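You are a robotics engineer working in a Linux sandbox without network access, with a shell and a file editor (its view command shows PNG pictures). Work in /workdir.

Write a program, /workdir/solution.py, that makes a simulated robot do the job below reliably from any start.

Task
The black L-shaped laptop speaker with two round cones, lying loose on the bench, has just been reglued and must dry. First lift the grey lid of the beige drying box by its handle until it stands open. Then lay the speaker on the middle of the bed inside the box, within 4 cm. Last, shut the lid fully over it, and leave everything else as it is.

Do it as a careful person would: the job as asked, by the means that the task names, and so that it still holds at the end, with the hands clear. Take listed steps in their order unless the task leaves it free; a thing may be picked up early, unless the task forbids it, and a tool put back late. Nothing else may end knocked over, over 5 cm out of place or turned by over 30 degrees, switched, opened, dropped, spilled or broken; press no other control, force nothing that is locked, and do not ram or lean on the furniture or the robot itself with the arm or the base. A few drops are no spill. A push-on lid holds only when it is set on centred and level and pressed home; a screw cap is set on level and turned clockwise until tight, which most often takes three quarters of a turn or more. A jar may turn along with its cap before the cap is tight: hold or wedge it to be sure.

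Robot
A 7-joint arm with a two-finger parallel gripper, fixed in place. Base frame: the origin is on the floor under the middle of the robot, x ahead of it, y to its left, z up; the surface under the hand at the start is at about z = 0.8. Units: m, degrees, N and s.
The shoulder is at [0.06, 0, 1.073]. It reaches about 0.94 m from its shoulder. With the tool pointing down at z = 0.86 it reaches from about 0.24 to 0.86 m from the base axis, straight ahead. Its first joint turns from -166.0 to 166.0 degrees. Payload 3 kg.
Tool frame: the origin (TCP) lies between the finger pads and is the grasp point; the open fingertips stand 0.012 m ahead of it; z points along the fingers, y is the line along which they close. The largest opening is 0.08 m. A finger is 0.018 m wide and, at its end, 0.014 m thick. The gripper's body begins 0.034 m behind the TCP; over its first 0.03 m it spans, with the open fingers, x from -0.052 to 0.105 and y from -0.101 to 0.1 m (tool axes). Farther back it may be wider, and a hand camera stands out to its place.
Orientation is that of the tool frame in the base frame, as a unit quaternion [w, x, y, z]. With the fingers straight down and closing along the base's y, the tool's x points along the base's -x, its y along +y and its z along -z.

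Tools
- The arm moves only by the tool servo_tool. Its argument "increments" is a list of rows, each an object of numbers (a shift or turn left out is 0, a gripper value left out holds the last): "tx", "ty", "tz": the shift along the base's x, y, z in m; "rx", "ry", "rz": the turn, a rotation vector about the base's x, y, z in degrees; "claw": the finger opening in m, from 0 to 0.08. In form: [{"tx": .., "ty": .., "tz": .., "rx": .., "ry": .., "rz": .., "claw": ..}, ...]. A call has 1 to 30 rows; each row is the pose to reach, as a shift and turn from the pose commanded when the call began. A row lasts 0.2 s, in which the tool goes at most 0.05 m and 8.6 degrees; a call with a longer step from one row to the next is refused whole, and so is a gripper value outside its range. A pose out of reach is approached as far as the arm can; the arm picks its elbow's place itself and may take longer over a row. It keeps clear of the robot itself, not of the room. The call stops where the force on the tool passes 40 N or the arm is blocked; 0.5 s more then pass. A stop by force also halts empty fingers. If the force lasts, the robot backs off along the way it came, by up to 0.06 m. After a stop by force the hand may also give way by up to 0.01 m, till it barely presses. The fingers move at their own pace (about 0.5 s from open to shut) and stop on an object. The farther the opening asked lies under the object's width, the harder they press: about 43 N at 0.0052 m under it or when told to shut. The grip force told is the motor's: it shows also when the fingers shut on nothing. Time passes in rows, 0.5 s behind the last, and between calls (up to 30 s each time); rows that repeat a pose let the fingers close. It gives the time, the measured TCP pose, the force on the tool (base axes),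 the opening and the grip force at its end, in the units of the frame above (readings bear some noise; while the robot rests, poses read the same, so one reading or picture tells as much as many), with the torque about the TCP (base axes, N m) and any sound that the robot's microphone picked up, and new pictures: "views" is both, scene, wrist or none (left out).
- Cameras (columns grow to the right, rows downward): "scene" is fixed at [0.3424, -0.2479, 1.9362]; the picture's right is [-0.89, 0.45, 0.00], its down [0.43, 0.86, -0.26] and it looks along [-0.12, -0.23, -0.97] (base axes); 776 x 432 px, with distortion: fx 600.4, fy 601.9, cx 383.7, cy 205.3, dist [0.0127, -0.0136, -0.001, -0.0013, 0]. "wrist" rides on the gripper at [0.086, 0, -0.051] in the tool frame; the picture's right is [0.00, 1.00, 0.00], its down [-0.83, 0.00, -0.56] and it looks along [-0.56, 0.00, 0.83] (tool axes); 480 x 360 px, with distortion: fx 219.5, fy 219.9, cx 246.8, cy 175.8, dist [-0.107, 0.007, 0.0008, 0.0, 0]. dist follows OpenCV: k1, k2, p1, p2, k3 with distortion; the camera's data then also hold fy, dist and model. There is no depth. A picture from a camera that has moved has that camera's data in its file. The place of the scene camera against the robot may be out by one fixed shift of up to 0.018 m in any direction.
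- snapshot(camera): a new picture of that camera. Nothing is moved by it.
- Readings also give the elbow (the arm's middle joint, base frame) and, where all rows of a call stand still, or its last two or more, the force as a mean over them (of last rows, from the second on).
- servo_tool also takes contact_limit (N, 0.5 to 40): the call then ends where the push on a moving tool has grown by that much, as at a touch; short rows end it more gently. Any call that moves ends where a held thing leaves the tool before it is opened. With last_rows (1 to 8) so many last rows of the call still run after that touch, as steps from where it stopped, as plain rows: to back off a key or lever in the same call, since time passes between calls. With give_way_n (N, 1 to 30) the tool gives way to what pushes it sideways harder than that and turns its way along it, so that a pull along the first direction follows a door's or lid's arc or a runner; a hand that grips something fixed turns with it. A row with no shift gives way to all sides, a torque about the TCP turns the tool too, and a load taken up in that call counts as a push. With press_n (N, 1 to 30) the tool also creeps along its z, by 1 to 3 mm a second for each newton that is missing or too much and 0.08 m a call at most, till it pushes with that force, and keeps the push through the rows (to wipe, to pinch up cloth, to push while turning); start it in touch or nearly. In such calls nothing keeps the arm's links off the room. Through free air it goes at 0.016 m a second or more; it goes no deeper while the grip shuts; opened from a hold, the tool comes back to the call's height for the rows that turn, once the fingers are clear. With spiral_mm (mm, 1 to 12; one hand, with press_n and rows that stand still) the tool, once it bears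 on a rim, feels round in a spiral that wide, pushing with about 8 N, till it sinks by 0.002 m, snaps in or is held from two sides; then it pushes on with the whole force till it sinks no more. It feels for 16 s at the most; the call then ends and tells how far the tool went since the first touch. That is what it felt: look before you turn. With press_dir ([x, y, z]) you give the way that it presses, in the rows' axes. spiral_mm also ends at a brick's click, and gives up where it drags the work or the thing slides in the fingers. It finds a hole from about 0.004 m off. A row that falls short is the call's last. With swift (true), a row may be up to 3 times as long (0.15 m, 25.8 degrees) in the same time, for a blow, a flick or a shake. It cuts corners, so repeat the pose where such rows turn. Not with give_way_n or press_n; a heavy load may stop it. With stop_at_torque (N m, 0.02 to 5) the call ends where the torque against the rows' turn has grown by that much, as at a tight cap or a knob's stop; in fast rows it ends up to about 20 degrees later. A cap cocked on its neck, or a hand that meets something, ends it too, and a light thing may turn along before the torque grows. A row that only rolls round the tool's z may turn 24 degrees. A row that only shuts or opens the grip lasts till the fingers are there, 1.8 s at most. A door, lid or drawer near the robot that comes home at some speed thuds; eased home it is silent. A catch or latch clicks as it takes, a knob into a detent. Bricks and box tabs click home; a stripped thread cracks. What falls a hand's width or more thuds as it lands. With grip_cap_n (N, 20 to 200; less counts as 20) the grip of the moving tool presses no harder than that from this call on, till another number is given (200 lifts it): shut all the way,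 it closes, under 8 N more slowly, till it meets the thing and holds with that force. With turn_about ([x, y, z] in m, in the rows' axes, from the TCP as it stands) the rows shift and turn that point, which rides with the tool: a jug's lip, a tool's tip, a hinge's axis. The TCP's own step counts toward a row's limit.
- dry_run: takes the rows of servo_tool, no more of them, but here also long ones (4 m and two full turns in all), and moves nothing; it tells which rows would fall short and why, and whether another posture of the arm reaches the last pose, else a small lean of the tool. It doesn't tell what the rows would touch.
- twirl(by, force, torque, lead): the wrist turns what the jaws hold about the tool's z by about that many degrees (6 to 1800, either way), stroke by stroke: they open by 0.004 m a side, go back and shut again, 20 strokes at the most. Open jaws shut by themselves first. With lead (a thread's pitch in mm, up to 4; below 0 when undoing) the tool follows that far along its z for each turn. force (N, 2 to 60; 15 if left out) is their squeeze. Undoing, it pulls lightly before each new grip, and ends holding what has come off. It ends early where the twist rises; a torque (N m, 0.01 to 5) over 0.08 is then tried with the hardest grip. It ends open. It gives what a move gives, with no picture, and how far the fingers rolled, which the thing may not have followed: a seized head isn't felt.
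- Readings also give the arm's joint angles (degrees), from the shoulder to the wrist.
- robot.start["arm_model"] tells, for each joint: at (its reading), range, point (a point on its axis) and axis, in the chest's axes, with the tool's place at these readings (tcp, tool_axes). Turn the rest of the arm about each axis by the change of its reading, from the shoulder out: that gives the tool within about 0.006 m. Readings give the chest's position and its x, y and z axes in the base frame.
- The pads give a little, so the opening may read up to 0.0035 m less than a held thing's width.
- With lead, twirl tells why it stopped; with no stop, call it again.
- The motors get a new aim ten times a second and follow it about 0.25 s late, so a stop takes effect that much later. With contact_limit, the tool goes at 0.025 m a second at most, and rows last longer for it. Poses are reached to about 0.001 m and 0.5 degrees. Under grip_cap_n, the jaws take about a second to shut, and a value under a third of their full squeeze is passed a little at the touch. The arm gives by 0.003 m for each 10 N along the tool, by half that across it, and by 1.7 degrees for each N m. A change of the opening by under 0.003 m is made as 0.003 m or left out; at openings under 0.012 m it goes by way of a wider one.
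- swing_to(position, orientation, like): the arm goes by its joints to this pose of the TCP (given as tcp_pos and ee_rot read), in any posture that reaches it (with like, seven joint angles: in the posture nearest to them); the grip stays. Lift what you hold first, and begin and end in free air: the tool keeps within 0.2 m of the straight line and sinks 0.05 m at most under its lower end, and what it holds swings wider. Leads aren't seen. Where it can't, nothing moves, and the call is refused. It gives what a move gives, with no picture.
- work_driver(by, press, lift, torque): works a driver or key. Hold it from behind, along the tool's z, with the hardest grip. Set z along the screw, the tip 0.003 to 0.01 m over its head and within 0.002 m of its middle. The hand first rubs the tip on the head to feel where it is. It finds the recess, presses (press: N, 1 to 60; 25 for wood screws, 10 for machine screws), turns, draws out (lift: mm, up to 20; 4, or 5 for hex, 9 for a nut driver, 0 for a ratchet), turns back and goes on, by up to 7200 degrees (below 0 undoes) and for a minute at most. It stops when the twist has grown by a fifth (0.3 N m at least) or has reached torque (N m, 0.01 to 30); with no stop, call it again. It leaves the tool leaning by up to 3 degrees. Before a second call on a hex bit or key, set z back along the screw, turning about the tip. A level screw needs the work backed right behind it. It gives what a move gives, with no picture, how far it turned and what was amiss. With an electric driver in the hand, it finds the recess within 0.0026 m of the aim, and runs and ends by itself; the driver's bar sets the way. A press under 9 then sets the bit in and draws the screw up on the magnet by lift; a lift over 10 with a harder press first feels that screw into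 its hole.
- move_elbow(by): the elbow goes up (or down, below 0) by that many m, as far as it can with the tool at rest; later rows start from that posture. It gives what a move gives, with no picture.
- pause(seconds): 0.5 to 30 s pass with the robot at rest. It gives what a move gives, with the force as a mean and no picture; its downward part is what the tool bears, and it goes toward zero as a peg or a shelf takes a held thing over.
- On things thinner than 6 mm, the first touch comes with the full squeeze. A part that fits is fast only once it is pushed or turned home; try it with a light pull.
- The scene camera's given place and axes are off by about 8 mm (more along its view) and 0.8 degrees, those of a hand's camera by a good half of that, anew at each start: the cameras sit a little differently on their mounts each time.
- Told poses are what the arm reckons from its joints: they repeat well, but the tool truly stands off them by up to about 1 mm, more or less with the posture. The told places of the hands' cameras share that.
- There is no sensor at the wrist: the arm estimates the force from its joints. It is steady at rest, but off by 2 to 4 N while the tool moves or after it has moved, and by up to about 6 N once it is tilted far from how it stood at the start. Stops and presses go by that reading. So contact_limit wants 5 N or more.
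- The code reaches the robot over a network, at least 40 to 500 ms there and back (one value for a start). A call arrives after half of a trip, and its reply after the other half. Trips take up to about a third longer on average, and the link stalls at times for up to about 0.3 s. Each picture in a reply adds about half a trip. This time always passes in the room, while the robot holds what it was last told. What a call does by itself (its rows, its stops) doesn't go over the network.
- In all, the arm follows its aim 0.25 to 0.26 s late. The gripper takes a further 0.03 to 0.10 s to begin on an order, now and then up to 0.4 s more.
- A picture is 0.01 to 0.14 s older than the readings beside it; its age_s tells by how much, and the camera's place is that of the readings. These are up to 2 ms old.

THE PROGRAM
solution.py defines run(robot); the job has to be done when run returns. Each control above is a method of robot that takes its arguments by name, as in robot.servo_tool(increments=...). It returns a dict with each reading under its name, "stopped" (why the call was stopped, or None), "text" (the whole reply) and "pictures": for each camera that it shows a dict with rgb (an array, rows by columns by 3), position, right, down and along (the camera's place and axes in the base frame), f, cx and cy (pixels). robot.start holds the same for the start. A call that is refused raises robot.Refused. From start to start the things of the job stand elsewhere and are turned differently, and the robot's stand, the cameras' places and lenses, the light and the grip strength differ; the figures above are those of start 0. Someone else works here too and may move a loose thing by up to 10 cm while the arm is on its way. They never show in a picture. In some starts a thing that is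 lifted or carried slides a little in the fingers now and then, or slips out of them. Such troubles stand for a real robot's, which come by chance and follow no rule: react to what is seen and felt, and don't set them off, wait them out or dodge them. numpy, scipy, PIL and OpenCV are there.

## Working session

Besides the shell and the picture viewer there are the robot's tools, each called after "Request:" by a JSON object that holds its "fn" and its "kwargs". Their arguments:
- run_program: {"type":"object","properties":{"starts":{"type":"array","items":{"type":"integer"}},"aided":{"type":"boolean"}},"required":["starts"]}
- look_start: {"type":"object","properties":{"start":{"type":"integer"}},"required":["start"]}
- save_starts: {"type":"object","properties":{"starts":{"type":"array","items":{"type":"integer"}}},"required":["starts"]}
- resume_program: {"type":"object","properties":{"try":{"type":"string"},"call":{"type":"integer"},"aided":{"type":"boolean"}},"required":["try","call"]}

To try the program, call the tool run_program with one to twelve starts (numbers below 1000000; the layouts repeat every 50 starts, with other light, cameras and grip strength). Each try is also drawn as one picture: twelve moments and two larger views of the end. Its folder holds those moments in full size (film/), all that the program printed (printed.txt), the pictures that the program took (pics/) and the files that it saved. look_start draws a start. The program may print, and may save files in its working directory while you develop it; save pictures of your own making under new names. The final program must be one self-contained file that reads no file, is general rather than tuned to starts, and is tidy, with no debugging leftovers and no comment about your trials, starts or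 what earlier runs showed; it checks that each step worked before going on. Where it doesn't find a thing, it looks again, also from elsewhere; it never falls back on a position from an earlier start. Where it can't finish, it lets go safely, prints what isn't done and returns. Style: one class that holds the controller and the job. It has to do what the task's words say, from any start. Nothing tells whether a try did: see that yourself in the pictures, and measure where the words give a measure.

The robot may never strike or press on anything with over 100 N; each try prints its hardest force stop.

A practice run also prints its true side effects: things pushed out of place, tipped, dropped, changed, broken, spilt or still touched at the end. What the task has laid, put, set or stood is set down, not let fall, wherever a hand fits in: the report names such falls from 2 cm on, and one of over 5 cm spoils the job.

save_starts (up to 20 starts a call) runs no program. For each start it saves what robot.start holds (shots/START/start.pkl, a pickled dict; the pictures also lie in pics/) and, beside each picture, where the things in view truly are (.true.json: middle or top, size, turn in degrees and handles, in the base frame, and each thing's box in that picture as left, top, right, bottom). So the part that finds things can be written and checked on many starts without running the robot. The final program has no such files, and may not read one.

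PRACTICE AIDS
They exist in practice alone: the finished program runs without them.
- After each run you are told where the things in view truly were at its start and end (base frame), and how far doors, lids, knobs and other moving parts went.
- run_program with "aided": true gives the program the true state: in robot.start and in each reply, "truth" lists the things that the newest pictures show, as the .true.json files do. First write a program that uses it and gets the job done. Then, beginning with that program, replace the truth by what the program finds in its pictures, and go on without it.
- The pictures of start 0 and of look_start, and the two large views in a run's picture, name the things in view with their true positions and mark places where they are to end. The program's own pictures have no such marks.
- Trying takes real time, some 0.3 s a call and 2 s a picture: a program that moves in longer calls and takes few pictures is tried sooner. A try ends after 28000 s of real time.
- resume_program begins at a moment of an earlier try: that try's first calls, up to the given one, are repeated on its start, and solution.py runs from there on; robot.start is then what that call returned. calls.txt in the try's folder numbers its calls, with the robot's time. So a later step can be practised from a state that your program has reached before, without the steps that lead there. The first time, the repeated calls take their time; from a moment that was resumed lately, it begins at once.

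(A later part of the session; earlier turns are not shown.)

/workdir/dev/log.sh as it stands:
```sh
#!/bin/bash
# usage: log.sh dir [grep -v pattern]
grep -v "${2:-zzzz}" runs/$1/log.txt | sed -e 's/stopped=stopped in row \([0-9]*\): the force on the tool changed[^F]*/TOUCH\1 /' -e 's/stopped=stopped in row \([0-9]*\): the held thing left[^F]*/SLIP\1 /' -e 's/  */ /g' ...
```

```bash
cd /workdir && for s in 36 38 51 53 54 56 58 60; do echo "== $s"; dev/log.sh 014_start$s "lid True\|stand_by\|look_on_box\|<genexpr>" | cut -c1-150 | sed 's/ q=.*//'; done
```

```text
== 36
#10 survey True coarse err [-5.1 4.9 0. ] [0. 0. 0.] fine err [ 1.2 -1.2 0. ] [0. 0. 0.1] mount [ 0.0021 0.0015 -0.0066 -0.0691 0.1704 -0.493 ]
#39 t=71.6 FOUND at [-0.481 -0.032 -0.001] [ 0. -0. 28.] err [ 0.1 -2. -0.4] [ 0.2 -0.2 0.8] 0
#40 grip -6.8 pitch -12
#42 still_there 0.71 at [-0.48 -0.032 -0.001] chg [ 0.5 0.2 -0.2] [-0.1 -0.6 -0.3] err [ 0.6 -1.8 -0.6] [ 0.1 -0.8 0.5] 0
#47 still_held 0.84 at [-0.482 -0.032 0.026] chg [-1.1 -0.5 0.7] [-0. 2. -0.1] err [-0.4 -0.9 -0.6] [0.2 1.8 0.5] 0
#47 PARK from 0.482
#49 set_down (0.803,) open 0.0376
#56 t=95.7 FOUND at [-0.278 -0. 0.001] [ 0. -1. 0.] err [ 1.3 -1.9 -1. ] [ 0.2 -0.6 0.3] 0
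#57 grip -6.8 pitch 12
#59 still_there 0.67 at [-0.278 0. 0.001] chg [ 0.1 0.3 -0.1] [-0. -0.3 0.2] err [ 1.3 -1.6 -1.1] [ 0.1 -0.8 0.5] 0
 #61 servo_tool t=104.3 TOUCH10 F=[0.7, -2.4, 2.8] p=[0.5801, 0.2362, 0.8264]
 #61 move short: err [ -2.8 0.2 -10.1] [0.2 0.1 0.1]
#66 t=110.0 FOUND at [-0.344 -0.025 -0.001] [ 1. -0. -23.] err [ 1.9 -1.3 -2.4] [0.6 0. 0.8] 0
#67 grip -6.8 pitch 12
#69 still_there 0.68 at [-0.344 -0.025 0.001] chg [-0.3 -0.2 1.3] [-0.5 -0.5 -0.1] err [ 1.6 -1.5 -1.2] [ 0.1 -0.5 0.7] 0
 #71 servo_tool t=119.8 TOUCH11 F=[0.2, -0.1, 0.7] p=[0.5234, 0.2191, 0.8174]
 #71 move short: err [-0.1 0.4 -1.4] [-0.1 -0.3 0.1]
#74 still_held 0.74 at [-0.343 -0.025 0.024] chg [ 1.2 1.2 -0.6] [0.1 0.4 0.2] err [ 3.3 0.4 -1.2] [ 0.2 -0.1 0.9] 0
#77 still_held 0.90 at [-0.192 0.001 0.026] chg [-2. 1.1 1.1] [-0.3 0.2 0.4] err [ 1.8 0.2 -1.2] [-0.1 0.1 1.5] 0
#80 still_held 0.65 at [-0.001 -0. 0.077] chg [-0.9 -0.3 0.2] [ 0.4 0.5 -0.5] err [-0.1 1. -0.1] [0.3 0.5 0.6] 0
#82 set_down (0.8360000000000001,) open 0.0374
#94 ONBOX 0.54 at [ 0.002 -0.002 0.036] [ 1. -2. 2.] err [ 1.4 -1.7 -0.1] [ 0.8 -2.1 1.2] 0 true [ 0. -0. 0.036]
#94 t=147.0 FOUND at [ 0.002 -0.002 0.036] [ 1. -2. 2.] err [ 1.4 -1.7 -0.1] [ 0.8 -2.1 1.2] 0
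END t 185.6 calls 116
== 38
#10 survey True coarse err [-0.1 19.8 0. ] [0. 0. 0.] fine err [0.2 2.2 0. ] [0. 0. 0.1] mount [ 0.0046 -0.0017 0.0008 -0.1678 0.0248 0.0678]
#39 t=76.4 FOUND at [-0.576 0.068 -0. ] [ -0. 0. -163.] err [ 0. -2. 0.3] [-0.2 -0.1 0.2] 0
#40 grip 173.2 pitch -12
#42 still_there 0.72 at [-0.576 0.068 -0. ] chg [ 0.1 -0.2 -0.2] [ 0.3 -0.4 -0.1] err [ 0.2 -2.2 0.1] [ 0.1 -0.4 0.2] 0
#47 still_held 0.94 at [-0.576 0.068 0.025] chg [-0.2 -0.2 -0.6] [-0.1 -0.1 0. ] err [-0. -0.9 -1.4] [ 0.1 -0.4 0.3] 0
#47 PARK from 0.576
#49 set_down (0.803,) open 0.0374
#57 t=111.1 FOUND at [-0.28 0.001 0. ] [ 0. -0. 0.] err [ 0.1 0.6 -1.5] [ 0.2 -0.2 0.2] 0
#58 grip -6.8 pitch 6
#60 still_there 0.68 at [-0.28 0.001 0.001] chg [-0.4 0.1 1.1] [-0.2 0.3 0.1] err [-0.3 0.7 -0.4] [0. 0.2 0.3] 0
#65 still_held 0.91 at [-0.282 0.001 0.025] chg [-1. 0.3 0.2] [0.1 0.8 0.1] err [-1.8 1. -0.6] [0.1 1. 1.4] 0
#68 still_held 0.87 at [-0.191 -0. 0.025] chg [0. 0.4 0.2] [0.4 0.1 0.1] err [-0.8 0.5 -0.4] [0.3 0. 0.9] 1
#71 still_held 0.69 at [-0.001 -0. 0.077] chg [-1.3 0.2 0.6] [ 0.1 -0.6 -0. ] err [-2.2 0.9 1.1] [ 0. -0.8 1.1] 1
#73 set_down (0.8360000000000001,) open 0.0374
#85 ONBOX 0.55 at [0.003 0. 0.036] [-1. -2. 1.] err [0.1 1.2 0.1] [-0.6 -2.4 0.5] 0 true [ 0.003 -0.001 0.036]
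#85 t=150.6 FOUND at [0.003 0. 0.036] [-1. -2. 1.] err [0.1 1.2 0.1] [-0.6 -2.4 0.5] 0
END t 192.8 calls 107
== 51
#10 survey True coarse err [-10. -5.1 0. ] [0. 0. 0.] fine err [0. 0.3 0. ] [0. 0. 0.1] mount [ 0.0017 -0.001 -0.0054 0.0236 -0.1291 -0.4374]
#39 t=70.6 FOUND at [-0.483 -0.105 0. ] [ 0. -0. -20.] err [-0.1 -0.4 0.7] [ 0.2 -0.2 0.4] 0
#40 grip -6.8 pitch -12
#42 still_there 0.70 at [-0.484 -0.105 -0.001] chg [-0. -0.2 -1. ] [-0.2 -0.9 -0.1] err [-0.1 -0.6 -0.3] [ 0.1 -1.1 0.3] 0
#47 still_held 0.78 at [-0.481 -0.105 0.024] chg [ 2.5 0.8 -2.2] [ 0.3 0.1 -0. ] err [ 2.2 -0.1 -3.1] [ 0.4 -0.8 0.2] 0
#47 PARK from 0.481
#49 set_down (0.803,) open 0.0374
#56 t=94.6 FOUND at [-0.282 -0.001 0.001] [ 0. -0. 0.] err [ 0.1 -0.5 -0.8] [ 0. -0.5 0.2] 0
#57 grip -6.8 pitch 12
#59 still_there 0.68 at [-0.282 -0.001 0.001] chg [ 0. -0.1 -0.1] [-0.3 0.1 -0.1] err [ 0.1 -0.6 -0.9] [-0.2 -0.4 0.1] 0
#64 still_held 0.82 at [-0.283 0.001 0.025] chg [-1.2 2. 0.3] [0.3 1.2 0.2] err [-1.3 1.6 -0.3] [0.2 0.7 1.3] 0
#67 still_held 0.90 at [-0.19 0. 0.025] chg [0.3 0.5 0. ] [ 0.3 -1. 0.1] err [-0.9 1.8 -0.6] [ 0.4 -1.2 1.2] 1
#70 still_held 0.63 at [ 0. -0.001 0.076] chg [ 0.3 -0.3 0.3] [-0.1 -0.7 -0.1] err [-0.9 1.3 -0.8] [-0.2 -0.8 1. ] 1
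#72 set_down (0.8360000000000001,) open 0.0376
#84 ONBOX 0.55 at [ 0.001 -0.002 0.037] [ 1. -1. 2.] err [ 0.3 -0.6 0.8] [ 0.6 -1. 0.9] 0 true [ 0.001 -0.001 0.036]
#84 t=129.8 FOUND at [ 0.001 -0.002 0.037] [ 1. -1. 2.] err [ 0.3 -0.6 0.8] [ 0.6 -1. 0.9] 0
END t 167.7 calls 106
== 53
#10 survey True coarse err [14.5 10. 0. ] [0. 0. 3.] fine err [ 0.2 -1.3 0. ] [0. 0. 0.] mount [-0. -0.0009 0.0024 -0.1148 0.3406 -0.094 ]
#39 t=78.3 FOUND at [-0.554 -0.064 0. ] [ 0. -0. -55.] err [ 0. -1.6 0.8] [ 0.3 -0.2 -0.1] 0
#40 grip 86.8 pitch -32
#42 still_there 0.70 at [-0.554 -0.064 0.001] chg [-0. 0.1 0.2] [ 0.1 -0.3 0.3] err [ 0. -1.5 1. ] [ 0.4 -0.5 0.2] 0
#47 still_held 0.54 at [-0.555 -0.065 0.023] chg [-0. -0.9 -2.4] [-3.2 0.1 -0.3] err [ 0.1 -2.7 -1.5] [-2.8 -0.4 0.8] 0
#47 PARK from 0.555
#49 set_down (0.803,) open 0.0271
#56 t=106.8 FOUND at [-0.279 0.002 0. ] [ 0. 0. -1.] err [ 0. -1.6 -1.3] [0. 0. 0.5] 0
#57 grip -6.8 pitch 10
#59 still_there 0.69 at [-0.28 0.002 0.001] chg [-0.2 -0.2 0.5] [ 0. -0.4 0.1] err [-0.2 -1.8 -0.9] [ 0. -0.3 0.6] 0
#64 still_held 0.81 at [-0.279 0.004 0.025] chg [ 0.9 1.5 -0.3] [-0.1 -0.2 0.2] err [ 0.7 -0.1 -1.9] [-0.1 -0.3 0.8] 0
#67 still_held 0.94 at [-0.192 0.001 0.025] chg [-2. 1. 0.8] [-0.1 0.6 0.4] err [-1.2 1.4 -0.2] [-0. 0.7 0.5] 1
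#70 still_held 0.64 at [ 0.001 -0.001 0.076] chg [ 0.8 -0.5 0.2] [ 0.4 1.1 -0.2] err [-0. 0.4 -0.9] [0.4 0.9 1. ] 0
#72 set_down (0.8360000000000001,) open 0.0373
 #73 servo_tool t=130.9 TOUCH10 F=[0.7, 1.2, -1.0] p=[0.7365, -0.4756, 0.8508]
 #73 move short: err [-0.6 0.1 -2.2] [-0.1 0.1 0.1]
#84 ONBOX 0.58 at [ 0.001 -0.003 0.035] [-0. -3. 1.] err [ 0.6 -1.7 -0.6] [-0.2 -2.5 0.5] 0 true [ 0.001 -0.001 0.036]
#84 t=146.2 FOUND at [ 0.001 -0.003 0.035] [-0. -3. 1.] err [ 0.6 -1.7 -0.6] [-0.2 -2.5 0.5] 0
END t 188.0 calls 106
== 54
#10 survey True coarse err [-14. -6.9 0. ] [0. 0. 3.] fine err [-0.7 1.7 0. ] [ 0. 0. -0.] mount [-0.0028 -0.0012 0.0032 -0.0675 -0.4304 -0.1503]
#39 t=87.0 FOUND at [-0.602 -0.099 0. ] [ -0. 0. -155.] err [-0.6 -1.8 0.3] [-0. -0. 0.4] 0
#40 grip -6.8 pitch 13
#42 still_there 0.70 at [-0.602 -0.1 -0. ] chg [ 0.1 0.3 -0.1] [-0.1 -0.5 -0.1] err [-0.5 -1.5 0.2] [-0.1 -0.5 0.3] 0
#47 still_held 0.57 at [-0.603 -0.102 0.025] chg [ 0.9 1.8 -0.5] [-0.5 0.3 0.6] err [ 1.2 0.1 -0.7] [-0.5 -0.2 0.9] 0
#50 still_held 0.90 at [-0.192 0.001 0.025] chg [-1.3 1.4 -0.2] [0.3 1.2 0.6] err [ 0.5 3.3 -0.3] [0.1 1.2 1.3] 0
#53 still_held 0.64 at [-0. -0. 0.077] chg [-0.7 0.2 0.7] [0.1 0.1 0. ] err [-0.5 3.2 -1.1] [0.1 0.1 1.1] 1
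#55 set_down (0.8360000000000001,) open 0.0372
#67 ONBOX 0.58 at [ 0.001 -0.003 0.035] [ 1. -2. 1.] err [-0.1 1.2 -0.7] [ 1. -2.5 1.2] 0 true [ 0.001 -0.004 0.036]
#67 t=141.4 FOUND at [ 0.001 -0.003 0.035] [ 1. -2. 1.] err [-0.1 1.2 -0.7] [ 1. -2.5 1.2] 0
END t 189.3 calls 89
== 56
#10 survey True coarse err [10.9 -6.4 0. ] [0. 0. 3.] fine err [-0.1 -0.1 0. ] [ 0. 0. -0.1] mount [-0. -0.0011 -0.0065 -0.3615 0.2805 -0.3592]
#39 t=67.5 FOUND at [-0.484 -0.054 0. ] [-0. 0. -7.] err [-0.5 -1. 0.6] [-0.1 0.1 0.5] 0
#40 grip -6.8 pitch -12
#42 still_there 0.68 at [-0.484 -0.055 -0.001] chg [-0.1 -0.5 -1.4] [ 0.1 -0.5 -0.2] err [-0.6 -1.5 -0.8] [-0.1 -0.5 0.3] 0
 #44 servo_tool t=75.4 TOUCH11 F=[-0.2, 0.3, 2.0] p=[0.3292, -0.2066, 0.823]
 #44 move short: err [ 1.7 1. -8.5] [-0.2 0.1 -0.3]
#50 t=82.3 FOUND at [-0.477 0.033 0.001] [ 0. 0. -9.] err [-0.1 -1.2 0.9] [0. 0.1 0.7] 0
#51 grip -6.8 pitch -12
#53 still_there 0.70 at [-0.477 0.033 -0. ] chg [-0.2 0. -1. ] [ 0.1 -0.1 -0.1] err [-0.2 -1.1 -0.1] [0.1 0. 0.7] 0
#58 still_held 0.79 at [-0.478 0.033 0.025] chg [-1.2 -0.6 0.6] [ 0.1 1.5 -0.3] err [-1.2 -0.9 -0.2] [ 0.4 1.5 -0.1] 0
#58 PARK from 0.478
#60 set_down (0.803,) open 0.0376
#67 t=104.5 FOUND at [-0.279 0. 0.001] [ 0. -1. 0.] err [ 0.3 -1.2 -1. ] [ 0.3 -0.6 0.9] 0
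#68 grip -6.8 pitch 8
#70 still_there 0.73 at [-0.279 0. 0.001] chg [-0.1 -0.1 0.1] [-0.1 -0.1 0. ] err [ 0.2 -1.4 -0.9] [ 0.2 -0.7 1. ] 0
#75 still_held 0.85 at [-0.281 0.002 0.026] chg [-1.2 1.3 0.2] [0. 0.4 0.3] err [-1.5 0.4 -0.7] [ 0.2 -0.3 0.3] 0
#78 still_held 0.91 at [-0.191 0.001 0.026] chg [-1. 0.8 1.2] [-0.1 0.8 0.1] err [-2. 1.8 0.3] [-0.5 0.7 0.8] 1
#81 still_held 0.65 at [-0. 0. 0.075] chg [-0.2 -0. -0.1] [0.3 1.9 0.2] err [-3.3 1.6 -0.3] [0.1 1.7 1.1] 1
#83 set_down (0.8360000000000001,) open 0.0377
#95 ONBOX 0.62 at [ 0.003 -0.003 0.036] [ 0. -2. 2.] err [ 0.1 -1.6 -0.1] [ 0.2 -2.4 0.6] 0 true [ 0.003 -0.001 0.036]
#95 t=137.6 FOUND at [ 0.003 -0.003 0.036] [ 0. -2. 2.] err [ 0.1 -1.6 -0.1] [ 0.2 -2.4 0.6] 0
END t 174.2 calls 117
== 58
#10 survey True coarse err [-6.7 4.5 0. ] [0. 0. 3.] fine err [0.2 0.3 0. ] [0. 0. 0.1] mount [ 0.0006 0.0004 0.002 -0.5166 0.1966 -0.0272]
#39 t=77.4 FOUND at [-0.565 -0.059 0. ] [ -1. -0. -121.] err [ 0.4 -0.7 0.4] [-0.1 -0.7 0.6] 0
#40 grip 173.2 pitch -22
#42 still_there 0.76 at [-0.566 -0.059 -0. ] chg [ 0.1 -0.3 -0.2] [ 0.1 -0.1 -0.1] err [ 0.5 -0.9 0.2] [ 0.1 -0.8 0.6] 0
#47 still_held 0.94 at [-0.566 -0.059 0.026] chg [0.9 0.1 0.6] [ 0.1 0.2 -0. ] err [-0.4 -1.1 -0.5] [ 0.2 -0.5 0.5] 0
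#47 PARK from 0.566
#49 set_down (0.803,) open 0.0371
#56 t=109.8 FOUND at [-0.279 -0.001 0.001] [ 0. 0. -1.] err [ 0.5 -1.4 -0.8] [0.1 0.2 0.5] 0
#57 grip -6.8 pitch 6
#59 still_there 0.67 at [-0.279 -0.001 0.001] chg [-0.1 0.2 0.1] [-0.3 -0.9 0.1] err [ 0.4 -1.2 -0.7] [-0.2 -0.7 0.7] 0
#64 still_held 0.79 at [-0.281 0.001 0.026] chg [-1.2 1.7 0.8] [0.3 0.8 0.1] err [-1.4 0.9 -0.4] [0.1 0.1 0.8] 0
#66 PARK from 0.281
#68 set_down (0.803,) open 0.0374
 #69 servo_tool t=127.2 TOUCH6 F=[1.8, 2.8, 5.0] p=[0.4702, -0.3489, 0.8154]
 #69 move short: err [-0.3 0.1 -0.9] [-0. 0. -0.1]
#76 t=136.9 FOUND at [-0.278 -0.002 0.001] [ 0. -0. 0.] err [ 0.5 -1.3 -0.4] [ 0. -0.4 0.4] 0
#77 grip -6.8 pitch 6
#79 still_there 0.71 at [-0.278 -0.002 0.001] chg [-0. 0. -0.1] [-0.1 -0.2 0. ] err [ 0.4 -1.3 -0.5] [-0. -0.6 0.5] 0
#84 still_held 0.74 at [-0.278 -0.002 0.026] chg [-0.4 0.1 0.3] [ 0. 0.8 -0.1] err [-0.1 -1.3 0. ] [-0. 0.3 0.3] 0
#87 still_held 0.75 at [-0.189 -0.001 0.025] chg [ 1.4 -0.5 0. ] [ 0.3 0.3 -0.1] err [ 1.1 -1.5 -1.1] [0.3 0.3 0.6] 0
#90 still_held 0.60 at [-0. 0. 0.076] chg [-0.4 0. 0.1] [-0.1 0. -0.3] err [ 0.6 -1.2 -1. ] [-0. -0.1 -0.4] 1
#92 set_down (0.8360000000000001,) open 0.0374
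#104 ONBOX 0.60 at [-0. 0. 0.035] [-0. -1. 3.] err [ 0.7 -1.3 -0.2] [-0. -1.2 0.6] 0 true [-0.001 0.001 0.036]
#104 t=175.6 FOUND at [-0. 0. 0.035] [-0. -1. 3.] err [ 0.7 -1.3 -0.2] [-0. -1.2 0.6] 0
 #109 servo_tool t=183.1 stopped=None F=[1.0, 1.1, 9.2] p=[0.7017, -0.6028, 0.9452]
END t 216.9 calls 126
== 60
#10 survey True coarse err [-4.9 5.1 0. ] [0. 0. 0.] fine err [0.4 0.2 0. ] [ 0. 0. -0.1] mount [-0.0022 0.0024 0.0066 -0.2318 -0.1011 -0.5698]
#39 t=73.2 FOUND at [-0.609 -0.168 0.001] [ 0. -0. 12.] err [ 0.5 -0.1 1.2] [ 0.1 -0.2 0.4] 0
#40 grip -93.2 pitch -22
#42 still_there 0.75 at [-0.609 -0.168 0.001] chg [-0.1 0.1 -0.1] [0.2 0.2 0.1] err [0.4 0. 1.1] [0.4 0.1 0.5] 0
 #46 servo_tool t=85.3 SLIP4 F=[-0.7, 0.1, 0.2] p=[0.2923, -0.2181, 0.8413]
 #46 move short: err [-0. -0.4 -0. ] [-0.1 0. 0. ]
#46 set_down () open 0.0
#52 t=93.8 FOUND at [-0.608 -0.168 0. ] [-0. -0. 13.] err [ 0.3 -0.3 0.3] [-0.2 0. -0.1] 0
#53 grip -93.2 pitch -22
#55 still_there 0.75 at [-0.608 -0.168 0. ] chg [-0.1 -0.4 0. ] [-0.3 -0.1 0.2] err [ 0.3 -0.6 0.4] [-0.5 -0.1 0.1] 0
#60 still_held 0.80 at [-0.608 -0.168 0.026] chg [0.2 0.7 0.4] [ 1. -0.3 -0.3] err [-0.1 -0.3 0.2] [ 0.3 -0.3 0.8] 0
#60 PARK from 0.608
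#62 set_down (0.803,) open 0.0267
#69 t=121.1 FOUND at [-0.281 0.001 0.002] [0. 0. 1.] err [ 0.1 -0.9 0.3] [0.2 0.2 0.5] 0
#70 grip -6.8 pitch 6
#72 still_there 0.72 at [-0.28 0.001 0.002] chg [ 0.2 0.2 -0.4] [-0.4 -0.4 -0.1] err [ 0.3 -0.6 -0.1] [-0.2 -0.2 0.4] 0
#77 still_held 0.78 at [-0.28 0.001 0.024] chg [ 0.4 0.2 -1. ] [ 0.3 0.1 -0.3] err [ 0.3 -0.4 -1.6] [0.1 0. 0.1] 0
#80 still_held 0.73 at [-0.19 -0. 0.025] chg [-0.1 -0.3 0.2] [ 0.2 -0. -0.5] err [ 0.4 -1. -0.8] [0.3 0. 0.5] 0
#83 still_held 0.55 at [-0. -0. 0.076] chg [-0.3 0.2 0.6] [ 0. 1. -0.4] err [-0.6 -1.1 -0.5] [ 0.3 1. -0.5] 0
#85 set_down (0.8360000000000001,) open 0.0375
 #86 servo_tool t=142.9 TOUCH10 F=[-0.4, -1.3, 1.1] p=[0.8576, 0.0366, 0.8508]
 #86 move short: err [-0.2 0.1 -2.1] [ 0. 0.1 -0. ]
#97 ONBOX 0.57 at [0.001 0. 0.036] [ 0. -3. 3.] err [ 0.6 -0.7 -0.2] [ 0.1 -2.9 0.7] 0 true [0. 0.001 0.036]
#97 t=156.6 FOUND at [0.001 0. 0.036] [ 0. -3. 3.] err [ 0.6 -0.7 -0.2] [ 0.1 -2.9 0.7] 0
END t 194.8 calls 119
```

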